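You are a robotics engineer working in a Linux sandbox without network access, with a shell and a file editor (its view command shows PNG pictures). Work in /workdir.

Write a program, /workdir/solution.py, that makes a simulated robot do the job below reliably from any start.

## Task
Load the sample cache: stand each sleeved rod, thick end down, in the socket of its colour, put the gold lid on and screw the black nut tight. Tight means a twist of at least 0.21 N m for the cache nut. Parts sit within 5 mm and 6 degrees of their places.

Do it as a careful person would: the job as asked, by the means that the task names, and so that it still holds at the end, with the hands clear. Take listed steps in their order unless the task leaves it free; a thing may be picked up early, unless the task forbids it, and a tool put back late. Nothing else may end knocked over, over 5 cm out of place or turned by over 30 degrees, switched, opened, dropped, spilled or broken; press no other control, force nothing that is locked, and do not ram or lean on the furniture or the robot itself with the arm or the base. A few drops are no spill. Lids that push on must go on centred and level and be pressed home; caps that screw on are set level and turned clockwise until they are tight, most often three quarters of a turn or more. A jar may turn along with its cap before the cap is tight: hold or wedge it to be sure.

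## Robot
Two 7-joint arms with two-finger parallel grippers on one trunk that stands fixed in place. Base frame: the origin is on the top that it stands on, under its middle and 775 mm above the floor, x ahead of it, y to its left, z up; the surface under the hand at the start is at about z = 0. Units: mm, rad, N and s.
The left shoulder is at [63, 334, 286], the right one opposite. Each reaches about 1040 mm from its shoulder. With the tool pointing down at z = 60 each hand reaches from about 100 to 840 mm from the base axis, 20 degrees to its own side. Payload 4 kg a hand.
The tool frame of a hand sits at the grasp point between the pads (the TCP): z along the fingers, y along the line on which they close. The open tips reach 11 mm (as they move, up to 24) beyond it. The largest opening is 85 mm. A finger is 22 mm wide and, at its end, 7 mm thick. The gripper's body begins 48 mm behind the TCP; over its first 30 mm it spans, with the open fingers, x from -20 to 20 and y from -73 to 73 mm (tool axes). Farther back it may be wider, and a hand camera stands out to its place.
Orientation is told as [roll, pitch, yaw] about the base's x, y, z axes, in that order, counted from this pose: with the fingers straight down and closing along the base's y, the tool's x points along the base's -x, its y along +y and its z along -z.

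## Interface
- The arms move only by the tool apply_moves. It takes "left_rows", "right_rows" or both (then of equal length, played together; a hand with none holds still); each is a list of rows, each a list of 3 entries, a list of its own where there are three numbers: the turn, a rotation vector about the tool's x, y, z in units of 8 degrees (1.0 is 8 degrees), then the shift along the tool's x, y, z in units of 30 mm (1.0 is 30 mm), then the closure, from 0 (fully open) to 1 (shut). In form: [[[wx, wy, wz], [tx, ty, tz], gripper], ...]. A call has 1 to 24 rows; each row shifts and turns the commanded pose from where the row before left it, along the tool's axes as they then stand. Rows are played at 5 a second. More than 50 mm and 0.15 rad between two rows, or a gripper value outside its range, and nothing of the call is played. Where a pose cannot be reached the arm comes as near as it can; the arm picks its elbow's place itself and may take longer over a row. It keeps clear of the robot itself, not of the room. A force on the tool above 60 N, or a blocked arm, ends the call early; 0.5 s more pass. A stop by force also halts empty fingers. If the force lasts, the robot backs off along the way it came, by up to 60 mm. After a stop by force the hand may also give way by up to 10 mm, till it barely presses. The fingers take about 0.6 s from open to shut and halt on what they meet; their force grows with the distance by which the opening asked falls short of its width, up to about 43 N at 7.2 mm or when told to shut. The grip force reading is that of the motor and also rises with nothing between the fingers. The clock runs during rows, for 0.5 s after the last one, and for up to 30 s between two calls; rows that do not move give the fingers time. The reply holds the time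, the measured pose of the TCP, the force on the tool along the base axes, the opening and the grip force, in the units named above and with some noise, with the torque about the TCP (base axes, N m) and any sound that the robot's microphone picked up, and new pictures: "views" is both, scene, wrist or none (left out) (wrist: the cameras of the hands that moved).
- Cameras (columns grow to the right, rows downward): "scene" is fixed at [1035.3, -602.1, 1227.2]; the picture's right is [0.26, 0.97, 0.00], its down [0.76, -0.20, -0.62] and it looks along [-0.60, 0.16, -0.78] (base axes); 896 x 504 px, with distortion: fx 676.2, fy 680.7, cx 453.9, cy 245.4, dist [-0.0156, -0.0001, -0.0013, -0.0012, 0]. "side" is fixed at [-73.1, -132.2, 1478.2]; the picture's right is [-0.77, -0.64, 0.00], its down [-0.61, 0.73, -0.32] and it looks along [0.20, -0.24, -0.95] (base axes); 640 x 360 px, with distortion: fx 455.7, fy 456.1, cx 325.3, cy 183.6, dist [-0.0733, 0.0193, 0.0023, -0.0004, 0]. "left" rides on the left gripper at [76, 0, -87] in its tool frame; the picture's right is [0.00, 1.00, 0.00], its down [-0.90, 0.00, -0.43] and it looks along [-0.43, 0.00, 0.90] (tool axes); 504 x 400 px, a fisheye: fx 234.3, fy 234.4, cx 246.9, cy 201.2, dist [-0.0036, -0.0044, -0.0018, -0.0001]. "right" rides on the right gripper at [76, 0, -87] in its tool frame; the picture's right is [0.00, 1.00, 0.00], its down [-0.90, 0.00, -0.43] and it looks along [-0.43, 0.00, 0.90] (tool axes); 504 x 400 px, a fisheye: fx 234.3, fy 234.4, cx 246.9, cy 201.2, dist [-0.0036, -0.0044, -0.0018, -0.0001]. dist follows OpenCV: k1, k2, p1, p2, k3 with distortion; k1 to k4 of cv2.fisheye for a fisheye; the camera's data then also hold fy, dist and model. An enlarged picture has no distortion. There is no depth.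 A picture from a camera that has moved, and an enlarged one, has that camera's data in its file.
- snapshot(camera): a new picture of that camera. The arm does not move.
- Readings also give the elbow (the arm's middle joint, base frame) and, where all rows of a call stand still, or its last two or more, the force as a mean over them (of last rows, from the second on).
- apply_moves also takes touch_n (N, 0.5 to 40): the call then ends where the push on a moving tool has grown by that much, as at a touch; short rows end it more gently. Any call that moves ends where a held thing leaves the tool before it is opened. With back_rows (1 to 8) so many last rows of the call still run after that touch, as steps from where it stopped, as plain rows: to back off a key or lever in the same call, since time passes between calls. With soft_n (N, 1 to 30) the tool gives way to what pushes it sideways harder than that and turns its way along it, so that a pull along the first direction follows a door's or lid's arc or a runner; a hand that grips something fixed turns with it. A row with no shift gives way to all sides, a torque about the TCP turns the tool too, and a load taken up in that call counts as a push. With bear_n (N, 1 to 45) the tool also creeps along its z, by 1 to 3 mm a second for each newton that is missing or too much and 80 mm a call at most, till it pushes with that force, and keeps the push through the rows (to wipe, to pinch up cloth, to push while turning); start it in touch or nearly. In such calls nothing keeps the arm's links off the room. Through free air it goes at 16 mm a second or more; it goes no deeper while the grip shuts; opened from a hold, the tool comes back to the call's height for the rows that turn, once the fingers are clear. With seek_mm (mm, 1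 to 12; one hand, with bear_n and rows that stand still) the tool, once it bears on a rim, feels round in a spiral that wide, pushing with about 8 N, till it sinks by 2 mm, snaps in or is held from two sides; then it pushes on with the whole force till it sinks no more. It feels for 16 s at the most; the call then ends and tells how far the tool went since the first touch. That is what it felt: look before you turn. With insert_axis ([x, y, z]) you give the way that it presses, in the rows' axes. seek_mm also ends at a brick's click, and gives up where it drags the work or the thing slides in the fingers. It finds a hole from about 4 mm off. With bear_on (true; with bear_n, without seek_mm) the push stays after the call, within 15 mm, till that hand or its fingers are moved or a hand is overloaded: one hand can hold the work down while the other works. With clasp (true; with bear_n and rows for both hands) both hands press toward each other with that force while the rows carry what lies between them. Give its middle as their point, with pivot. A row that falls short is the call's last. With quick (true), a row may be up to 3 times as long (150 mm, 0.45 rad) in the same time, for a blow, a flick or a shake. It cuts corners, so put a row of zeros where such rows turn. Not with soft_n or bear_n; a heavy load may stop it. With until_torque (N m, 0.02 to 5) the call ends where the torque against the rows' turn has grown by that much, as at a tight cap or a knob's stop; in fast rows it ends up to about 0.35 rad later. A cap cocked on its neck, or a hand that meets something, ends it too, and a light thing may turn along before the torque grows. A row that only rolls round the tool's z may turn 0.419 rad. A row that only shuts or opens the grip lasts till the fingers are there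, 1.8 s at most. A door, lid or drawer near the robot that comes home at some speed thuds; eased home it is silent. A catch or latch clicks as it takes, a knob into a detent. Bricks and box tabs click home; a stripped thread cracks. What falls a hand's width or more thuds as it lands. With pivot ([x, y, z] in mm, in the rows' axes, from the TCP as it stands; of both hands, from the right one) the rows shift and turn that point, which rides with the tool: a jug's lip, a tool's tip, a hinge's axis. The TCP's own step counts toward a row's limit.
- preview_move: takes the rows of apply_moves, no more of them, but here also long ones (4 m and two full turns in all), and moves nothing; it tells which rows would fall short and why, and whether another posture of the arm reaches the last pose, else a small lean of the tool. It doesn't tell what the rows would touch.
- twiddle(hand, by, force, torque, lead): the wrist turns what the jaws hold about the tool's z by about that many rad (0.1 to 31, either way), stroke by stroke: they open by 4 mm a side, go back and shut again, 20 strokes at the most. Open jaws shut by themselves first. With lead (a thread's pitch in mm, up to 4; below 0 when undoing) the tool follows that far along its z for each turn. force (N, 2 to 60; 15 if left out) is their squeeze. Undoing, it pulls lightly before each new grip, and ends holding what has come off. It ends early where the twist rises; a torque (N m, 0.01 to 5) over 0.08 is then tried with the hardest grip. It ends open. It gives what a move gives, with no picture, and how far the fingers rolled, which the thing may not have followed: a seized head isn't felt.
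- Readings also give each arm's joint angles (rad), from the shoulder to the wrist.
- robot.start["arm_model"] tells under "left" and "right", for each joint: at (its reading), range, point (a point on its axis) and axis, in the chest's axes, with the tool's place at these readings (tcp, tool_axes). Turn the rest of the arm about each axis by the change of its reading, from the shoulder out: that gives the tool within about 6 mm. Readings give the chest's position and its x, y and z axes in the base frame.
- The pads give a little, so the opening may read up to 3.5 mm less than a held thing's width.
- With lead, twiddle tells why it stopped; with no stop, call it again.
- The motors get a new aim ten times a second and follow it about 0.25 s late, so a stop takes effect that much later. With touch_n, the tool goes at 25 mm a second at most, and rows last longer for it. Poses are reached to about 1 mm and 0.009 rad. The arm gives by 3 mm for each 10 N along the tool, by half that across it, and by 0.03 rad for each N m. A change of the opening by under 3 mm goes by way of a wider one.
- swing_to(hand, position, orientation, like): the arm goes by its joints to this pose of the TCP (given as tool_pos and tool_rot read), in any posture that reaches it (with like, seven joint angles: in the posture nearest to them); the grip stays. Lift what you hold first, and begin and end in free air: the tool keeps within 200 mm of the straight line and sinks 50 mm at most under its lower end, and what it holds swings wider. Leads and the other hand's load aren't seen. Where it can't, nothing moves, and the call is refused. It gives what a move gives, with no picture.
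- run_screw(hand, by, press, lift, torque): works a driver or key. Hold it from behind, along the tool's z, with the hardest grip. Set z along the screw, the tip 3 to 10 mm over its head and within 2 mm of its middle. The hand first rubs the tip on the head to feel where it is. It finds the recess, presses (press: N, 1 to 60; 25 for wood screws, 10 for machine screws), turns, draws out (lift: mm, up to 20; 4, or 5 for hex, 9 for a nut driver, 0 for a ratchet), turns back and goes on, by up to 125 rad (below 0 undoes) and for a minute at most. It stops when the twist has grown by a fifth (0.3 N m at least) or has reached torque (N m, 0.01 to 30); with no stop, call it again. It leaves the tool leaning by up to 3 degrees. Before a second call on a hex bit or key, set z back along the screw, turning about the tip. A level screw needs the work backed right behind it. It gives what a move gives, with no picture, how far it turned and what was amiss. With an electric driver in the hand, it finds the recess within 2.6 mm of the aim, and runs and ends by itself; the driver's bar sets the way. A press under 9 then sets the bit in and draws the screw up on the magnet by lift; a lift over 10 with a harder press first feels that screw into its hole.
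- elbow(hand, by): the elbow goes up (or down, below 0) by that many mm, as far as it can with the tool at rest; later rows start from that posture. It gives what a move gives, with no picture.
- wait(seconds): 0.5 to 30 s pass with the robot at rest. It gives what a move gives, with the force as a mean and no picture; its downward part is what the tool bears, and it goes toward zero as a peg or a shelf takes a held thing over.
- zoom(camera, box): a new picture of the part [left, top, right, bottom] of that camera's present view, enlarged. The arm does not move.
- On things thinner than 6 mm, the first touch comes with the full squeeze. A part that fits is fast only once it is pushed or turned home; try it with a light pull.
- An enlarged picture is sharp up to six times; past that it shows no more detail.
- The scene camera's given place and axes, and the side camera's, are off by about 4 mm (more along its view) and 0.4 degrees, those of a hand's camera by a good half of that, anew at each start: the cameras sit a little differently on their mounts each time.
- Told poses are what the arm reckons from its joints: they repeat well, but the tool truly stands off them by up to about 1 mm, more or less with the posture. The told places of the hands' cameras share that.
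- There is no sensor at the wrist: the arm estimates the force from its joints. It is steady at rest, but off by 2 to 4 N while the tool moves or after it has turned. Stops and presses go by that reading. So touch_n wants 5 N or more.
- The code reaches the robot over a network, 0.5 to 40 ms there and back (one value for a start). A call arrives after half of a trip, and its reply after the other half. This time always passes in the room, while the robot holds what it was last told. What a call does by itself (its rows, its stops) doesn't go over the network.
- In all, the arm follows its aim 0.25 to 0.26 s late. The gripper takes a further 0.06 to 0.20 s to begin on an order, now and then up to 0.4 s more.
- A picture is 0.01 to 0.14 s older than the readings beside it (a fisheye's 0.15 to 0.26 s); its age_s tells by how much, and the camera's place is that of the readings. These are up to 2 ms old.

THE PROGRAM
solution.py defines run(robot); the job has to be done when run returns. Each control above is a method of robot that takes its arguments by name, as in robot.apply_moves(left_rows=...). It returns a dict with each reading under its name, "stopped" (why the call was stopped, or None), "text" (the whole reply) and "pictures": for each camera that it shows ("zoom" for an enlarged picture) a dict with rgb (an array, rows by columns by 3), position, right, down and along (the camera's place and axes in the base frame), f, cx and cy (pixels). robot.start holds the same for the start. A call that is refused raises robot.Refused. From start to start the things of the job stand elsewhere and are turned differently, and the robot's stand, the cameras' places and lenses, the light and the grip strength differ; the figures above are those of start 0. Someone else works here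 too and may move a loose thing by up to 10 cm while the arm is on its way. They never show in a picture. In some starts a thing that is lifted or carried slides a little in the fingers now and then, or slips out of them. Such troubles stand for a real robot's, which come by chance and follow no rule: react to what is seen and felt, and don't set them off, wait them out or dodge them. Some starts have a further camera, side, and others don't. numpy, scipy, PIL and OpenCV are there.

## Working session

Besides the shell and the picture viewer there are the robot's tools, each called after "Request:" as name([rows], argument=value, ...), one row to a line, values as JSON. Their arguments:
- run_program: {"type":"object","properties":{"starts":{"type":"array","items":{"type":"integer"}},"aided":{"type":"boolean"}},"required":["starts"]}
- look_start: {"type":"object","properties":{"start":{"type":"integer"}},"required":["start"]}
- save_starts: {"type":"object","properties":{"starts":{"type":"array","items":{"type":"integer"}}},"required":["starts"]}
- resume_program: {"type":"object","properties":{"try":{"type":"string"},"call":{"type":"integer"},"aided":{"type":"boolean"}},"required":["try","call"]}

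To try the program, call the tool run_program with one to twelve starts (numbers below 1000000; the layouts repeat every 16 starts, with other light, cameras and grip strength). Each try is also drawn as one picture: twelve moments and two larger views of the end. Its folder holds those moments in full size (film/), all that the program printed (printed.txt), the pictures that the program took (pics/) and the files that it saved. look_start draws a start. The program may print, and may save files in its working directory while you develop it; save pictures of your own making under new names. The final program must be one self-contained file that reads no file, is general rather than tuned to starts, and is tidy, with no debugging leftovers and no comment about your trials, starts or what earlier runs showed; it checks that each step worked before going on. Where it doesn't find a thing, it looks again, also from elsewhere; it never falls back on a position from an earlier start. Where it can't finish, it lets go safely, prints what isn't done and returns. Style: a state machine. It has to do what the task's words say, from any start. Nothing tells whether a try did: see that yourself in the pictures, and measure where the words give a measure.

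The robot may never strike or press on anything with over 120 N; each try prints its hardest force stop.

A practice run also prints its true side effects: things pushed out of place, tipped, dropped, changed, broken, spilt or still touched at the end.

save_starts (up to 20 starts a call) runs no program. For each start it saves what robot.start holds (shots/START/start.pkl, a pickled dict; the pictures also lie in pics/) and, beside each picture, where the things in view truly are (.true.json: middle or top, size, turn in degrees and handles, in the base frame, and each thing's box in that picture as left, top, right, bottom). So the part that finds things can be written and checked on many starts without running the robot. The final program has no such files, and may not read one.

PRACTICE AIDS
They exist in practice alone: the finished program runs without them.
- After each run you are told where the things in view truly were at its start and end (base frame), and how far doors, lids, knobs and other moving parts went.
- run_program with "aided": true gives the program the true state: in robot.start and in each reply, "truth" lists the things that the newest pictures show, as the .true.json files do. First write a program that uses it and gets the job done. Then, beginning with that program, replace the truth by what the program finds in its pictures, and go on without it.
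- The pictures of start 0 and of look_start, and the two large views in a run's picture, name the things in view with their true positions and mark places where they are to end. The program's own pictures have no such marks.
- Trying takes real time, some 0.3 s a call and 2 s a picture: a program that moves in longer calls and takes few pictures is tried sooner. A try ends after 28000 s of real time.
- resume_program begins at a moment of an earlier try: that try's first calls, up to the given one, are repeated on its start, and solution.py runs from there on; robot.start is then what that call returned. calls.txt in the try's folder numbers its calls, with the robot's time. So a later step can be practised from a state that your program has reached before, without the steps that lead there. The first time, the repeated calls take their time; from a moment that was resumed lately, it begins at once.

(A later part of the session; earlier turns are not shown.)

```bash
cd /workdir && ls && ls runs | tail -20 && cat runs/013_start32/notes.txt | head -120
```

```text
build.sh
dev
pics
runs
shots
solution.py
src
start0
summ.py
012_start24
012_start25
012_start26
012_start27
012_start28
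012_start29
012_start30
012_start31
013_start32
013_start33
013_start34
013_start35
013_start36
013_start37
013_start38
013_start39
013_start40
013_start41
013_start42
013_start43
[0 0s] PARK_OTHER_ARM 
[1 3s] FIND_CACHE 
[3 7s]     find_cache (0.82, Cache(foot=array([  84.25, -647.18,    0.  ]), yaw=np.float64(0.5235987755982988), colours=[]))
[3 7s] MEASURE_CACHE 
[5 11s]     find_cache (0.92, Cache(foot=array([  85.75, -644.68,    0.  ]), yaw=np.float64(0.5235987755982988), colours=[]))
[6 11s]     find_rings (0.98, [  84.35 -643.68    0.  ])
[6 11s]     find_stud [  84.4  -643.76  195.  ]
[8 13s]     find_cache (0.84, Cache(foot=array([  85.25, -644.18,    0.  ]), yaw=np.float64(0.5235987755982988), colours=[]))
[9 13s]     find_rings (0.85, [  85.65 -643.38    0.  ])
[9 13s]     find_stud [  85.85 -643.4   195.  ]
[12 20s]     find_cache (0.87, Cache(foot=array([  85.75, -648.68,    0.  ]), yaw=np.float64(0.5235987755982988), colours=[]))
[13 20s]     find_rings (0.78, [  84.15 -648.68    0.  ])
[13 20s]     find_stud [  84.27 -648.45  195.  ]
[15 21s]     find_cache (0.93, Cache(foot=array([  85.75, -648.68,    0.  ]), yaw=np.float64(0.5235987755982988), colours=[]))
[16 21s]     find_rings (0.99, [  85.95 -648.28    0.  ])
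[16 21s]     find_stud [  85.94 -648.32  195.  ]
[16 21s]     calibrate ([-0.74 -2.29  1.6  -0.    0.    0.  ], Cache(foot=array([  85.44, -646.52,    0.  ]), yaw=np.float64(0.52100650698826), colours=[]), 0.25)
[16 21s]     socket_colours (green, red, white, blue, yellow, black)
[16 21s] FIND_RODS 
[18 25s]     find_rack (0.31, [ 106.25 -710.68    8.  ])
[20 28s]     find_rack (0.52, [ 436.44 -354.63    8.  ])
[22 30s]     find_rack (0.69, [ 436.44 -352.63    8.  ])
[24 33s]     fit_upright (0.87, [ 473.42 -440.09    8.  ])
[24 33s]     inspect_rod ([ 473.42 -440.09    8.  ], [3.16 1.79 4.08 6.7  0.   2.62])
[26 34s]     fit_upright (0.82, [ 467.13 -380.29    8.  ])
[26 34s]     inspect_rod ([ 467.13 -380.29    8.  ], [3.32 1.96 4.27 6.89 3.87 0.  ])
[28 36s]     fit_upright (0.91, [ 461.11 -320.65    8.  ])
[28 36s]     inspect_rod ([ 461.11 -320.65    8.  ], [1.3  0.06 2.48 5.09 4.59 6.44])
[30 38s]     fit_upright (0.86, [ 454.94 -260.81    8.  ])
[30 38s]     inspect_rod ([ 454.94 -260.81    8.  ], [3.76 2.39 0.02 2.64 4.37 3.38])
[32 40s]     fit_upright (0.09, [ 398.41 -266.59    8.  ])
[32 40s]     inspect_rod None
[34 41s]     fit_upright (0.90, [ 401.53 -326.72    8.  ])
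[34 41s]     inspect_rod ([ 401.53 -326.72    8.  ], [0.15 1.21 3.63 4.22 5.52 4.01])
[36 43s]     fit_upright (0.10, [ 410.38 -387.01    8.  ])
[36 43s]     inspect_rod None
[38 45s]     fit_upright (0.90, [ 413.92 -446.58    8.  ])
[38 45s]     inspect_rod ([ 413.92 -446.58    8.  ], [4.38 5.33 2.92 0.31 3.84 1.39])
[38 45s] PICK_ROD 
[40 46s]     fit_upright (0.91, [ 413.77 -446.45    8.  ])
[40 46s]     inspect_rod ([ 413.77 -446.45    8.  ], [4.37 5.37 2.95 0.34 3.96 1.35])
[42 49s]     lower False [ 413.7 -446.2  145.3]
[43 50s] SEAT_ROD blue
[46 57s]     find_rings (0.99, [  85.44 -646.32    0.  ])
[46 57s]     find_stud [  85.46 -646.35  195.  ]
[47 57s]     fit_hold (0.80, [ 0.31 -0.21 -6.52 -0.01 -0.  ])
[50 64s]     lower True [  51.4 -665.8  156.2] foot [  50.74 -666.5    18.72]
[51 64s]     fit_hold (0.67, [ 0.31 -0.19 -6.55 -0.01 -0.  ])
[54 67s]     fit_upright (0.86, [  50.54 -665.65   18.  ])
[54 67s] PICK_ROD 
[56 72s]     fit_upright (0.85, [ 473.32 -440.26    8.  ])
[56 72s]     inspect_rod ([ 473.32 -440.26    8.  ], [3.   1.7  4.12 6.74 0.   2.59])
[60 78s]     lower False [ 473.1 -440.1  145.9]
[61 79s] SEAT_ROD white
[63 84s]     find_rings (0.99, [  85.66 -646.15    0.  ])
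[63 84s]     find_stud [  85.65 -646.19  195.  ]
[64 84s]     fit_hold (0.74, [ 0.31 -0.13 -6.76 -0.   -0.  ])
[69 93s]     lower True [  50.7 -625.5  155.3] foot [  50.48 -626.16   18.07]
[70 93s]     fit_hold (0.36, [  3.38  -0.08 -10.16  -0.07  -0.01])
[73 96s]     fit_upright (0.70, [  50.42 -625.73   18.  ])
[73 96s] PICK_ROD 
[75 101s]     fit_upright (0.91, [ 401.38 -326.92    8.  ])
[75 101s]     inspect_rod ([ 401.38 -326.92    8.  ], [0.16 1.21 3.62 4.23 5.39 4.14])
[80 107s]     lower False [ 401.6 -326.4  145.8]
[81 108s] SEAT_ROD red
[83 113s]     find_rings (0.98, [  85.65 -646.39    0.  ])
[83 113s]     find_stud [  85.74 -646.49  195.  ]
[84 113s]     fit_hold (0.82, [-0.21 -0.17 -6.49 -0.   -0.  ])
[89 122s]     lower True [  85.9 -606.4  155.9] foot [  85.9  -606.17   18.39]
[90 122s]     fit_hold (0.29, [-0.22 -0.14 -6.49  0.    0.  ])
[93 126s]     fit_upright (0.65, [  85.59 -605.96   18.  ])
[93 126s] PICK_ROD 
[95 130s]     fit_upright (0.84, [ 467.07 -380.43    8.  ])
[95 130s]     inspect_rod ([ 467.07 -380.43    8.  ], [3.15 2.04 4.46 7.07 3.86 0.  ])
[97 133s]     lower False [ 467.  -380.3  145.5]
[98 134s] SEAT_ROD black
[100 139s]     find_rings (0.99, [  85.54 -646.29    0.  ])
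[100 139s]     find_stud [  85.52 -646.27  195.  ]
[101 139s]     fit_hold (0.88, [ 0.39 -0.12 -5.61 -0.   -0.  ])
[103 145s]     lower True [ 119.6 -666.6  156.9] foot [ 119.88 -666.28   18.51]
[104 145s]     fit_hold (0.80, [ 0.09 -0.13 -5.23 -0.01 -0.  ])
[107 148s]     fit_upright (0.88, [ 120.13 -665.94   18.  ])
[107 148s] PICK_ROD 
[109 153s]     fit_upright (0.91, [ 461.03 -320.55    8.  ])
[109 153s]     inspect_rod ([ 461.03 -320.55    8.  ], [1.31 0.06 2.47 5.09 4.87 6.05])
[111 156s]     lower False [ 460.5 -320.5  145.2]
[112 157s] SEAT_ROD yellow
[114 162s]     find_rings (0.98, [  85.52 -646.47    0.  ])
[114 162s]     find_stud [  85.5  -646.51  195.  ]
[115 162s]     fit_hold (0.85, [-0.08 -0.18 -7.23 -0.01 -0.  ])
[120 171s]     lower True [  84.5 -687.1  157.4] foot [  85.05 -686.89   20.63]
[121 171s]     fit_hold (0.77, [-0.08 -0.16 -5.08 -0.   -0.  ])
[124 174s]     fit_upright (0.89, [  84.97 -686.3    18.  ])
[124 174s] PICK_ROD 
[126 179s]     fit_upright (0.89, [ 454.62 -260.87    8.  ])
[126 179s]     inspect_rod ([ 454.62 -260.87    8.  ], [3.82 2.45 0.04 2.58 4.39 3.35])
[131 185s]     lower False [ 454.1 -260.8  145.7]
[132 186s] SEAT_ROD green
[135 194s]     find_rings (0.99, [  85.3  -646.31    0.  ])
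[135 194s]     find_stud [  85.28 -646.39  195.  ]
[136 194s]     fit_hold (0.79, [ 1.06 -0.21 -7.17 -0.01 -0.  ])
[141 203s]     lower True [ 120.4 -626.   155.3] foot [ 120.23 -626.09   18.46]
[142 203s]     fit_hold (0.29, [-0.02 -0.06 -5.1  -0.12 -0.01])
[145 206s]     fit_upright (0.64, [ 119.74 -626.01   18.  ])
[145 206s] CHECK_RODS 
[147 210s]     find_rings (0.96, [  85.98 -606.7    18.  ])
[147 210s]     find_rings (0.96, [  85.47 -686.99   18.  ])
[147 210s]     find_rings (0.99, [ 119.97 -626.78   18.  ])
[147 210s]     find_rings (0.99, [  50.88 -666.61   18.  ])
[147 210s]     find_rings (0.92, [  51.29 -626.31   18.  ])
[147 210s]     find_rings (0.98, [ 120.77 -667.08   18.  ])
[147 210s] PICK_LID 
[151 214s]     find_rings (0.88, [  20.25 -836.58    0.  ])
[153 216s]     fit_upright (0.80, [  19.84 -836.19    0.  ])
[155 220s]     lower False [  20.2 -836.1   36.2]
[156 221s] SEAT_LID 
[157 223s]    > apply_moves  [19.4, -836.2, 227.2] [0.2, -0.17, 0.07] 0.0 stopped in row 7 (right hand): the held thing left the tool; the commanded pose is now the measured one
[157 223s] BACK_OFF 
[159 225s] PICK_LID 
[163 229s]     find_rings (0.89, [  19.65 -835.38    0.  ])
```

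```bash
cd /workdir && cat src/a_head.py src/b_vision.py
```

```text
"""Load the sample cache: six sleeved rods into their sockets, the lid on, the nut tight.

The right arm does the work, guided by its hand camera. Lengths are in mm, angles in rad.
"""
from collections import Counter
from dataclasses import dataclass, field
from enum import Enum, auto
from functools import cached_property

import cv2
import numpy as np
from scipy.ndimage import gaussian_filter1d, maximum_filter
from scipy.optimize import least_squares, linear_sum_assignment
from scipy.spatial.transform import Rotation

# The things of the job. Heights count from a thing's own foot; a ring is (height, radius).
COLOURS = ("red", "yellow", "green", "blue", "white", "black")
HUES = {"red": 0.0, "yellow": 47.0, "green": 130.0, "blue": 220.0}
SLEEVE_RADIUS = 8.15
RACK_HOLES = np.array([[x, y, 0.0] for y in (-30, 30) for x in (3 * y, y, -y, -3 * y)])
RACK_RING = (42.0, 14.0)
RACK_FLOOR = 8.0
SOCKET_CIRCLE = 40.0
SOCKET_FLOOR = 18.0
SOCKET_TOP = 52.0
SOCKET_BORE, SOCKET_MOUTH, SOCKET_RADIUS = 11.7, 13.2, 15.7
PLATE_RADIUS = 63.5
STUD_TOP = 195.0
STUD_FACE_RADIUS = 3.1
THREAD_PITCH = 1.25
LID_SEAT = 155.0
NUT_START = 189.5
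NUT_SEAT = 182.0
TIGHT_TORQUE = 0.33  # N m: the 0.21 that is asked for, plus the noise of the wrist's reading

# The robot.
UP = np.array([0.0, 0.0, 1.0])
FINGERS_DOWN = np.diag([-1.0, 1.0, -1.0])
CAMERA_PLACE = np.array([75.6, 0.0, -87.2])
CAMERA_AXES = np.array([[0, 1, 0], [-0.90259, 0, -0.43051], [-0.43051, 0, 0.90259]]).T
ROW_SHIFT, ROW_TURN, ROWS_PER_CALL = 30.0, np.radians(8), 24
FULL_OPENING = 85.0
HOVER = 32.0
CLEAR_HEIGHT = 260.0
CARRY_HEIGHT = 360.0


def unit(v):
    return v / np.maximum(np.linalg.norm(v, axis=-1, keepdims=True), 1e-9)


def level(angle):
    """Horizontal unit vector(s) at this angle from the base's x."""
    return np.stack([np.cos(angle), np.sin(angle), np.zeros_like(angle)], axis=-1)


def at_height(point, z):
    return np.array([point[0], point[1], z], dtype=float)


def turn(vector):
    return Rotation.from_rotvec(vector).as_matrix()


def turn_between(axes, other):
    return Rotation.from_matrix(axes.T @ other).as_rotvec()


def wrap(angle):
    return (angle + np.pi) % (2 * np.pi) - np.pi


def pointing_down(yaw):
    return turn(UP * yaw) @ FINGERS_DOWN


def yaw_of(axes):
    return np.arctan2(-axes[0, 1], axes[1, 1])


# ---------------------------------------------------------------- pictures

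class View:
    """An undistorted picture with the pose of its camera."""

    def __init__(self, picture, position, axes):
        self.picture = picture
        self.rgb = picture["rgb"].astype(np.float32)
        self.f = picture["f"]
        self.middle = np.array([picture["cx"], picture["cy"]])
        self.position = position
        self.axes = axes

    @cached_property
    def edges(self):
        return edge_field(self.rgb, 1.5, 1.0)

    def project(self, points):
        local = (points - self.position) @ self.axes
        return self.middle + self.f * local[..., :2] / np.maximum(local[..., 2:], 1e-3)

    def sample(self, points):
        """Colours at these points of the room, NaN outside the picture."""
        return pick(self.rgb, self.project(points), np.nan)

    def plan(self, centre, cells, cell):
        """The picture laid on the level plane through centre: columns along x, rows along y."""
        steps = np.arange(-cells, cells + 1) * cell
        x, y = np.meshgrid(steps, steps)
        return self.sample(centre + np.stack([x, y, 0 * x], axis=-1))


class HandView(View):
    """A picture of the hand camera; mount is its shift and turn from the nominal place."""

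    def __init__(self, picture, tool_position, mount):
        told = np.array([picture["right"], picture["down"], picture["along"]]).T
        self.tool_position = tool_position
        self.tool_axes = Rotation.from_matrix(told @ CAMERA_AXES.T).as_matrix()
        super().__init__(picture, None, None)
        self.set_mount(mount)

    def set_mount(self, mount):
        self.position = self.tool_position + self.tool_axes @ (CAMERA_PLACE + mount[:3])
        self.axes = self.tool_axes @ turn(mount[3:]) @ CAMERA_AXES


def pick(image, pixels, outside):
    """Interpolated values of an image at an array of pixel positions."""
    flat = pixels.reshape(-1, 2).astype(np.float32)
    count = len(flat)
    grid = np.pad(flat, ((0, -count % 256), (0, 0))).reshape(-1, 256, 2)
    values = cv2.remap(image, grid, None, cv2.INTER_LINEAR, borderValue=(outside,) * 4)
    return values.reshape(-1, image.shape[2])[:count].reshape(pixels.shape[:-1] + (-1,))


def edge_field(image, blur=1.2, grain=2.0):
    """Edge direction as (cos, sin) of the doubled angle, of length near 1 on any clear edge."""
    smooth = cv2.GaussianBlur(image, (0, 0), blur)
    gx, gy = cv2.Sobel(smooth, -1, 1, 0) / 8, cv2.Sobel(smooth, -1, 0, 1) / 8
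    power = (gx * gx + gy * gy).sum(axis=2) + grain ** 2
    doubled = np.dstack([(gx * gx - gy * gy).sum(axis=2), (2 * gx * gy).sum(axis=2)])
    return np.nan_to_num(doubled / power[..., None])


def ring_map(view, centre, cells, cell, rings):
    """How well level rings about each place of a grid lie on edges (up to 1)."""
    total = 0.0
    for height, radius in rings:
        margin = int(radius / cell) + 3
        edges = edge_field(view.plan(centre + UP * height, cells + margin, cell))
        x, y = np.meshgrid(*[np.arange(-margin, margin + 1)] * 2)
        band = np.exp(-0.5 * ((np.hypot(x, y) - radius / cell) / 0.8) ** 2)
        angle = 2 * np.arctan2(y, x)
        kernel = np.dstack([band * np.cos(angle), band * np.sin(angle)]) / band.sum()
        total = total + cv2.matchTemplate(edges, kernel.astype(np.float32), cv2.TM_CCORR)
    return total / len(rings)


def peaks(scores, centre, cell, least, apart):
    """Local maxima of a map about centre as (score, place), best first."""
    crest = (scores == maximum_filter(scores, int(2 * apart / cell) + 1)) & (scores >= least)
    cells = len(scores) // 2
    found = [(float(scores[i, j]), centre + cell * np.array([j - cells, i - cells, 0.0]))
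             for i, j in np.argwhere(crest)]
    return sorted(found, key=lambda peak: -peak[0])


def fit_circle(view, centre, radius, spans=(0.9, 0.5)):
    """Pull a level circle onto the nearest edge: (centre, radius, share of it that was seen)."""
    spokes = level(np.linspace(0, 2 * np.pi, 120, endpoint=False))
    centre, share = np.array(centre, dtype=float), 0.0
    for span in spans:
        points = centre + spokes[:, None] * (radius + np.linspace(-span, span, 41))[:, None]
        slope = gaussian_filter1d(view.sample(points), 3.0, axis=1, order=1)
        strength = np.linalg.norm(slope, axis=2)
        best = np.nan_to_num(strength).argmax(axis=1)
        inside = np.isfinite(strength).all(axis=1) & (best > 5) & (best < 35)
        edge = points[np.arange(len(spokes)), best][inside, :2]
        if len(edge) < 20:
            return centre, radius, 0.0
        fit = least_squares(lambda c, edge=edge: np.linalg.norm(edge - c[:2], axis=1) - c[2],
                            [*centre[:2], radius], loss="cauchy", f_scale=span / 8)
        centre[:2], radius = fit.x[:2], fit.x[2]
        share = np.sum(np.abs(fit.fun) < 0.2) / len(spokes)
    return centre, radius, share


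def find_rings(view, foot, reach, rings, cell):
    """Best place within reach of foot for a part with these rings: (score, foot)."""
    return peaks(ring_map(view, foot, int(reach / cell), cell, rings), foot, cell, -1, reach)[0]


def find_pattern(layers, centre, cells, cell, yaws):
    """Best (score, foot, yaw) for a pattern; a layer is a ring map and offsets from the foot."""
    size, options = 2 * cells + 1, []
    for yaw in yaws:
        scores = [rings[y:y + size, x:x + size] for rings, offsets in layers
                  for x, y, _ in np.rint(offsets @ turn(-UP * yaw) / cell).astype(int)
                  + len(rings) // 2 - cells]
        _, score, _, (j, i) = cv2.minMaxLoc(sum(scores) / len(scores))
        options.append((score, centre + cell * np.array([j - cells, i - cells, 0]), yaw))
    return max(options, key=lambda option: option[0])


def wall_colour(view, foot, axis, radius, low, high, inner=False):
    """Median colour of the part of a cylinder's wall that faces the camera, or None."""
    sight = view.position - foot
    facing = unit(sight - axis * (sight @ axis)) * (-1 if inner else 1)
    angles = np.linspace(-0.9, 0.9, 9)[:, None]
    rim = radius * (np.cos(angles) * facing + np.sin(angles) * np.cross(axis, facing))
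    colours = view.sample(foot + rim + np.linspace(low, high, 9)[:, None, None] * axis)
    colours = colours[np.isfinite(colours[..., 0])]
    return np.median(colours, axis=0) if len(colours) > 30 else None


def colour_misfit(rgb, ambient):
    """How unlike each of COLOURS this colour is, given the picture's usual brightness."""
    hue, _, value = cv2.cvtColor(np.float32([[rgb]]), cv2.COLOR_RGB2HSV)[0, 0]
    saturation = np.ptp(rgb) / (value + 15)
    light = np.log((np.mean(rgb) + 3) / ambient)
    pale, vivid = max(0.0, 0.42 - saturation) / 0.15, max(0.0, saturation - 0.17) / 0.15
    misfit = {name: abs(wrap(np.radians(hue - own))) / 0.6 + pale for name, own in HUES.items()}
    misfit["white"] = vivid + max(0.0, -light - 0.2) / 0.4
    misfit["black"] = vivid + max(0.0, light + 1.2) / 0.4
    return np.array([misfit[name] for name in COLOURS])


def ambient(view):
    return float(np.median(view.rgb[::4, ::4]))


# ---------------------------------------------------------------- turned parts

class Outline:
    """The edges that a turned part shows.

    arcs are (height, radius, half of the angle that shows, about the side nearest the camera);
    sides are (lowest height, highest height, radius) of cylinders seen against what is behind.
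    """

    def __init__(self, arcs=(), sides=(), count=16):
        spread = (np.arange(count) + 0.5) / count
        marks = [(height, radius, half * (2 * s - 1), 0)
                 for height, radius, half in arcs for s in spread]
        marks += [(low + s * (high - low), radius, sign, 1)
                  for low, high, radius in sides for s in spread[::2] for sign in (-1, 1)]
        self.height, self.radius, self.angle, self.is_side = np.array(marks).T[..., None]

    def marks(self, eye, foot, axis):
        """Points on the edges and the way the edges run there, for one pose or an array of them."""
        foot, axis = (v[..., None, :] for v in np.broadcast_arrays(foot, axis))
        sight = eye - foot
        sight = sight - axis * np.sum(sight * axis, axis=-1, keepdims=True)
        distance = np.linalg.norm(sight, axis=-1, keepdims=True) + 1e-9
        near, across = sight / distance, np.cross(axis, sight / distance)
        grazing = np.arccos(np.minimum(self.radius / distance, 1))
        angle = self.angle * np.where(self.is_side, grazing, 1)
        cos, sin = np.cos(angle), np.sin(angle)
        points = foot + self.height * axis + self.radius * (cos * near + sin * across)
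        return points, np.where(self.is_side, axis, cos * across - sin * near)

    def pixels(self, view, foot, axis):
        """Where the marks are in a picture, and the edges' normals there."""
        points, tangents = self.marks(view.position, foot, axis)
        pixels = view.project(points)
        return pixels, unit(view.project(points + 0.1 * tangents) - pixels)[..., ::-1] * [-1, 1]

    def score(self, views, foot, axis):
        """How well the outline lies on the pictures' edges (up to 1), for each pose."""
        foot, axis = np.broadcast_arrays(foot, axis)
        if foot.ndim > 1 and len(foot) > 2000:
            return np.concatenate([self.score(views, foot[i:i + 2000], axis[i:i + 2000])
                                   for i in range(0, len(foot), 2000)])
        total = 0.0
        for view in views:
            pixels, normals = self.pixels(view, foot, axis)
            edges, x, y = pick(view.edges, pixels, 0), normals[..., 0], normals[..., 1]
            total = total + edges[..., 0] * (x * x - y * y) + edges[..., 1] * 2 * x * y
        return total.mean(axis=-1) / len(views)

    def search(self, views, pose, *ranges):
        """The best numbers on a grid, for a function pose(numbers) that gives (foot, axis)."""
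        grid = np.stack(np.meshgrid(*ranges), axis=-1).reshape(-1, len(ranges))
        scores = self.score(views, *pose(grid))
        return grid[scores.argmax()], scores.max()

    def refine(self, views, pose, numbers, stiffness, spans=(6, 4, 3)):
        """Pull the outline onto the strongest edges nearby; stiffness holds each number back."""
        first = numbers
        for span in spans:
            targets = [strongest_edges(view, *self.pixels(view, *pose(numbers)), span)
                       for view in views]

            def errors(x, targets=targets):
                misses = [weight * np.sum((self.pixels(view, *pose(x))[0] - edge) * normal, axis=1)
                          for view, (edge, normal, weight) in zip(views, targets)]
                return np.concatenate([*misses, (x - first) * stiffness])

            numbers = least_squares(errors, numbers, loss="cauchy", f_scale=0.7, x_scale="jac").x
        return numbers, self.score(views, *pose(numbers))


def strongest_edges(view, pixels, normals, span):
    """The strongest edge within span pixels along each normal: (pixels, normals, weights)."""
    steps = np.arange(-span - 1, span + 1.01, 0.2)
    along = normals[:, ::-1] * [1, -1]
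    lines = pixels[:, None] + normals[:, None] * steps[:, None]
    profile = np.mean([pick(view.rgb, lines + k * along[:, None], np.nan)
                       for k in (-2, -1, 0, 1, 2)], axis=0)
    slope = gaussian_filter1d(profile, 4.0, axis=1, order=1) / 0.2
    strength = np.nan_to_num(np.linalg.norm(slope, axis=2))
    shift = steps[strength.argmax(axis=1)]
    weights = np.minimum(strength.max(axis=1) / 3, 1) * (np.abs(shift) < span - 0.3)
    return pixels + normals * shift[:, None], normals, weights


@dataclass(frozen=True)
class Part:
    """A kind of loose part; grasp is the TCP's height over its foot when it is held upright."""

    name: str
    height: float
    grasp: float
    width: float
    rings: tuple
    outline: Outline


LID_RINGS = ((27.0, 4.7), (27.0, 12.8), (12.0, 56.25))
NUT_RINGS = ((17.0, 4.25), (17.0, 15.05))
ROD_FACE = (144.0, 7.63)
ROD_ARCS = [(*ROD_FACE, np.pi), (128.2, SLEEVE_RADIUS, 1.0), (72.2, SLEEVE_RADIUS, 1.2)]
ROD = Part("rod", 144.0, 138.0, 16.0, (ROD_FACE,),
           Outline(ROD_ARCS + [(41.7, 11.4, 1.2), (3.9, 11.4, 1.2)],
                   [(74, 100, SLEEVE_RADIUS), (6, 36, 11.4)], 32))
UPPER_ROD = Outline(ROD_ARCS + ROD_ARCS[:1], [(76, 124, SLEEVE_RADIUS)], 32)
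LID = Part("lid", 27.0, 37.0, 26.0, LID_RINGS,
           Outline([(*ring, np.pi) for ring in LID_RINGS] + [(*LID_RINGS[2], 1.5)], count=40))
NUT = Part("nut", 17.0, 26.0, 31.5, NUT_RINGS,
           Outline([(*ring, np.pi) for ring in NUT_RINGS], count=60))


def fit_upright(view, outline, foot, ways, reaches):
    """Shift an upright part along two ways till it fits the picture: (score, foot)."""
    def pose(shifts):
        return foot + shifts @ np.array(ways), UP

    shifts, _ = outline.search([view], pose, *[np.arange(-r, r, 0.35) for r in reaches])
    shifts, score = outline.refine([view], pose, shifts, 0.1)
    return score, pose(shifts)[0]


def foot_and_axis(part, hold):
    """A held part in the tool's axes; hold is its top's x, y, z, its tilt about y and its lean."""
    axis = unit(np.stack([np.sin(hold[..., 3]), hold[..., 4], -np.cos(hold[..., 3])], axis=-1))
    return hold[..., :3] - part.height * axis, axis


def fit_hold(view, part, hold):
    """How the part sits in the fingers now, given how it sat before: (score, hold)."""
    def pose(numbers):
        foot, axis = foot_and_axis(part, numbers)
        return view.tool_position + foot @ view.tool_axes.T, axis @ view.tool_axes.T

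    def along_sight(steps):
        place = top[:3] + steps[..., :1] * unit(top[:3] - CAMERA_PLACE)
        return np.concatenate([place, steps[..., 1:], 0 * steps[..., 1:]], axis=-1)

    (x, _, z, tilt, _), outline, across = hold, part.outline, [-0.4, -0.2, 0, 0.2, 0.4]
    found, _ = outline.search([view], pose, [x], across, z + np.arange(-12, 22, 0.25), [tilt], [0])
    found, score = outline.refine([view], pose, found, np.array([30, 0.1, 0.1, 3000, 10]))
    if score > 0.68:
        return score, found
    face = Outline([(*ring, np.pi) for ring in part.rings[:2]], count=24)
    top, _ = face.search([view], pose, x + np.arange(-10, 10, 0.4), across[::2],
                         z + np.arange(-12, 22, 0.7), tilt + np.arange(-0.36, 0.4, 0.12), [0])
    steps, _ = outline.search([view], lambda steps: pose(along_sight(steps)),
                              np.arange(-6, 6, 0.5), tilt + np.arange(-0.45, 0.45, 0.004))
    free, better = outline.refine([view], pose, along_sight(steps), np.array([0.1] * 3 + [1, 10]))
    return (better, free) if better > score + 0.05 else (score, found)


# ---------------------------------------------------------------- the rack and the cache

def find_rack(view, centre, reach, cell=1.5):
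    """Best place for the rack's grid of holes: (score, the holes' floors)."""
    cells = int(reach / cell)
    rims = ring_map(view, centre, cells + int(100 / cell), cell, (RACK_RING,))
    score, foot, yaw = find_pattern([(rims, RACK_HOLES)], centre, cells, cell,
                                    np.radians(np.arange(180)))
    return score, at_height(foot, RACK_FLOOR) + RACK_HOLES @ turn(-UP * yaw)


@dataclass
class Cache:
    foot: np.ndarray
    yaw: float
    colours: list = field(default_factory=list)

    def mouths(self):
        return self.foot + SOCKET_CIRCLE * level(self.yaw + np.arange(6) * np.pi / 3) \
            + UP * SOCKET_TOP

    def mouth(self, colour):
        return self.mouths()[self.colours.index(colour)]


def find_cache(view, centre, reach, cell):
    """Best place for the plate with its six sockets, empty or not: (score, cache)."""
    cells, margin = int(reach / cell), int(SOCKET_CIRCLE / cell) + 1
    rims = ring_map(view, centre, cells + margin, cell,
                    ((SOCKET_TOP, SOCKET_RADIUS), (SOCKET_TOP, SOCKET_BORE + 0.5)))
    rods = ring_map(view, centre + UP * SOCKET_FLOOR, cells + margin, cell, ROD.rings)
    plate = ring_map(view, centre, cells, cell, ((SOCKET_FLOOR, PLATE_RADIUS),))
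    layers = [(np.maximum(rims, maximum_filter(rods, 3)), Cache(np.zeros(3), 0.0).mouths()),
              (plate, np.zeros((1, 3)))]
    score, foot, yaw = find_pattern(layers, centre, cells, cell, np.radians(np.arange(0, 60, 1.5)))
    return score, Cache(foot, yaw)


def seen_mouths(view, cache):
    """Exact middles of the sockets whose rims show, by socket number."""
    seen = {}
    for number, mouth in enumerate(cache.mouths()):
        fits = [(fit_circle(view, mouth, r), r) for r in (SOCKET_MOUTH, SOCKET_RADIUS)]
        good = [centre for (centre, radius, share), r in fits
                if share > 0.4 and abs(radius - r) < 0.4]
        if good:
            seen[number] = np.mean(good, axis=0)
    return seen


def find_stud(view, foot):
    """The tip of the stud of a cache that stands near foot, or None."""
    _, foot = find_rings(view, foot, 8, ((STUD_TOP, STUD_FACE_RADIUS),), 0.2)
    tip, radius, share = fit_circle(view, foot + UP * STUD_TOP, STUD_FACE_RADIUS, (0.6, 0.4))
    return tip if share > 0.6 and abs(radius - STUD_FACE_RADIUS) < 0.4 else None


def calibrate(sightings, cache, mount, stiffness):
    """Solve for the camera's mount and the cache's pose from (view, feature, pixel) triples.

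    Features 0 to 5 are the sockets' mouths, 6 is the tip of the stud.
    """
    views = {id(view): view for view, _, _ in sightings}.values()

    def errors(x):
        trial = Cache(at_height(x[6:8], 0), x[8])
        features = np.vstack([trial.mouths(), trial.foot + UP * STUD_TOP])
        for view in views:
            view.set_mount(x[:6])
        misses = [(view.project(features[k]) - pixel)
                  * np.linalg.norm(features[k] - view.position) / view.f
                  for view, k, pixel in sightings]
        return np.concatenate([*misses, stiffness * (x[:6] - mount) * np.repeat([1, 500], 3)])

    fit = least_squares(errors, [*mount, *cache.foot[:2], cache.yaw],
                        loss="soft_l1", f_scale=0.2, x_scale="jac")
    misfit = np.percentile(np.abs(errors(fit.x)), 80)
    return fit.x[:6], Cache(at_height(fit.x[6:8], 0), fit.x[8]), misfit


def socket_colours(views, cache, order):
    """The colour of each socket, from several sides; order is their sequence, if it is known."""
    table = []
    for mouth in cache.mouths():
        misfits = []
        for view in views:
            slant = np.linalg.norm(unit(view.position - mouth)[:2])
            for radius, inner in ((SOCKET_RADIUS, False), (SOCKET_BORE, True)):
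                rgb = wall_colour(view, mouth, UP, radius, -20, -5, inner)
                if rgb is not None and slant > 0.15:
                    misfits.append(colour_misfit(rgb, ambient(view)))
        table.append(np.median(misfits, axis=0))
    if order:
        return min((order[k:] + order[:k] for k in range(6)),
                   key=lambda ring: sum(row[COLOURS.index(c)] for row, c in zip(table, ring)))
    return [COLOURS[k] for k in linear_sum_assignment(np.array(table))[1]]
```

```bash
cd /workdir && cat src/c_hand.py
```

```text
# ---------------------------------------------------------------- the arm

class Blocked(Exception):
    """A move through what should be free air was stopped or fell short."""


class Hand:
    """One arm with its gripper and camera."""

    def __init__(self, robot, side):
        self.robot, self.side = robot, side
        self.reply = robot.start
        self.lens = robot.start["pictures"][side]
        model = robot.start["arm_model"][side]
        self.shoulder = np.add(robot.start["chest position"], model["point"][0])
        self.wrist_sense = -np.sign(np.dot(model["axis"][6], model["tool_axes"][2]))
        self.mount = np.zeros(6)
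        self.closure = 0.0
        self.aim = (self.position, self.axes)

    def reading(self, name):
        return np.array(self.reply[f"{self.side}_{name}"], dtype=float)

    @property
    def position(self):
        return self.reading("tool_pos")

    @property
    def axes(self):
        return Rotation.from_euler("xyz", self.reading("tool_rot")).as_matrix() @ FINGERS_DOWN

    @property
    def opening(self):
        return float(self.reading("grip_width"))

    def bearing(self, point):
        return np.arctan2(point[1] - self.shoulder[1], point[0] - self.shoulder[0])

    def easy_yaw(self, point):
        """The yaw that has the wrist in the middle of its range there."""
        return self.bearing(point) + np.pi

    def twist(self, point, axes):
        """How far the wrist is from the middle of its range in this pose."""
        return wrap(yaw_of(axes) - self.easy_yaw(point))

    def take(self, reply, trust):
        """Keep a reply, and draw the reckoned commanded pose toward the measured one."""
        self.reply = reply
        trust = 1.0 if reply["stopped"] or not self.is_at(*self.aim) else trust
        position, axes = self.aim
        self.aim = (position + trust * (self.position - position),
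                    axes @ turn(trust * turn_between(axes, self.axes)))
        return reply["stopped"]

    def is_at(self, position, axes):
        return (np.linalg.norm(self.position - position) < 5
                and np.linalg.norm(turn_between(axes, self.axes)) < 0.06)

    def play(self, poses, **options):
        """Play one row for each pose; gives the reason if the arm was stopped."""
        for first in range(0, len(poses), ROWS_PER_CALL):
            rows = []
            for position, axes in poses[first:first + ROWS_PER_CALL]:
                before, frame = self.aim
                spin = turn_between(frame, axes) / ROW_TURN
                shift = frame.T @ (position - before) / ROW_SHIFT
                rows.append([spin.tolist(), shift.tolist(), self.closure])
                self.aim = (position, axes)
            reply = self.robot.apply_moves(**{f"{self.side}_rows": rows}, **options)
            if self.take(reply, 0.5 if first + ROWS_PER_CALL >= len(poses) else 0.0):
                return reply["stopped"]
        return None

    def line(self, start, end, step):
        """Poses along a straight line, turning the way round that the wrist allows."""
        (p0, axes0), (p1, axes1) = start, end
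        sweep = wrap(yaw_of(axes1) - yaw_of(axes0))
        if abs(sweep) > 0.05:
            wrist = self.wrist_sense * self.reading("joint angles")[6]
            rough = self.twist(*end) - wrist + wrap(self.bearing(p1) - self.bearing(p0))
            sweep = rough + wrap(sweep - rough)
        lean = turn_between(turn(UP * sweep) @ axes0, axes1)
        count = int(max(np.linalg.norm(p1 - p0) / step,
                        (abs(sweep) + np.linalg.norm(lean)) / 0.14)) + 1
        return [(p0 + s * (p1 - p0), turn(UP * s * sweep) @ axes0 @ turn(s * lean))
                for s in np.arange(1, count + 1) / count]

    def move(self, *waypoints, step=40.0, rest=3):
        """Go through (position, axes) waypoints in free air and come to rest."""
        poses = []
        for waypoint in waypoints:
            poses += self.line(poses[-1] if poses else self.aim, waypoint, step)
        stopped = self.play(poses + poses[-1:] * rest)
        if stopped or not self.is_at(*poses[-1]):
            raise Blocked(stopped or "the arm fell short of its aim")

    def travel(self, position, axes, height):
        """Go to a pose by way of this height."""
        here, frame = self.aim
        route = [(at_height(here, height), frame)] if here[2] < height - 3 else []
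        if position[2] < height - 3:
            route.append((at_height(position, height), axes))
        self.move(*route, (position, axes))

    def settle(self, place, point=(0.0, 0.0, 0.0)):
        """Trim the pose till a point that is given in the tool's axes is at this place."""
        for _ in range(3):
            miss = place - self.position - self.axes @ point
            if np.linalg.norm(miss[:2]) < 0.5:
                break
            self.move((self.aim[0] + 0.8 * miss, self.aim[1]), rest=2)

    def lower(self, height, force=7.0, step=4.0):
        """Go straight down to a height or a touch; tells whether it touched."""
        end = self.aim[0] - UP * (self.position[2] - height)
        return bool(self.play(self.line(self.aim, (end, self.aim[1]), step), touch_n=force))

    def feel_in(self):
        """Bear down and feel round for the hole."""
        self.play([self.aim] * 3, bear_n=10, seek_mm=4, insert_axis=(-UP @ self.axes).tolist())
        self.take(self.reply, 1.0)

    def rise(self, height, step=40.0):
        self.move((at_height(self.aim[0], height), self.aim[1]), step=step)

    def grip(self, opening):
        self.set_opening(opening)
        self.play([self.aim])

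    def set_opening(self, opening):
        """The opening that the fingers take during the next rows."""
        self.closure = 1.0 - opening / FULL_OPENING

    def screw(self, most, pitch, torque):
        """Turn what is between the jaws clockwise; tells whether the twist rose to the torque."""
        for _ in range(8):
            reply = self.robot.twiddle(hand=self.side, by=min(most, 25.0), force=15,
                                       torque=torque, lead=pitch)
            most -= reply["fingers rolled"]
            if self.take(reply, 1.0) or most < 0.5:
                break
        return "torque" in (reply["stopped"] or "")

    def wrench(self, most, torque):
        """A short clockwise turn with the hardest grip; tells whether it met the torque."""
        self.grip(0)
        position, axes = self.aim
        poses = [(position, axes @ turn([0, 0, angle])) for angle in np.arange(0, most, 0.015)]
        return "torque" in (self.play(poses[1:], until_torque=torque) or "")

    def lift_elbow(self):
        """Bring the elbow back over the arm if it has wandered sideways."""
        across = level(self.bearing(self.position) + np.pi / 2)
        if abs((self.reading("elbow") - self.shoulder) @ across) > 130:
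            self.take(self.robot.elbow(hand=self.side, by=300), 1.0)

    def camera_over(self, point, yaw, height, offset=0.0):
        """The pose at this height with the camera offset beyond the point's vertical."""
        axes = pointing_down(yaw)
        return at_height(point, height) + axes[:, 0] * (offset - CAMERA_PLACE[0]), axes

    def look(self, points, margin):
        """An enlarged picture of these points and margin around them."""
        corners = np.atleast_2d(points)[:, None] + margin * level(np.arange(12) * np.pi / 6)
        local = ((corners.reshape(-1, 3) - self.position) @ self.axes - CAMERA_PLACE) @ CAMERA_AXES
        off_axis = np.arctan2(np.linalg.norm(local[:, :2], axis=1), local[:, 2])
        pixels = [self.lens["cx"], self.lens["cy"]] \
            + self.lens["f"] * off_axis[:, None] * unit(local[:, :2])
        size = np.array(self.lens["rgb"].shape[1::-1])
        low = np.clip(pixels.min(axis=0), 0, size - 24)
        high = np.clip(pixels.max(axis=0), low + 24, size)
        reply = self.robot.zoom(camera=self.side, box=[int(v) for v in (*low, *high)])
        return HandView(reply["pictures"]["zoom"], self.position, self.mount)
```

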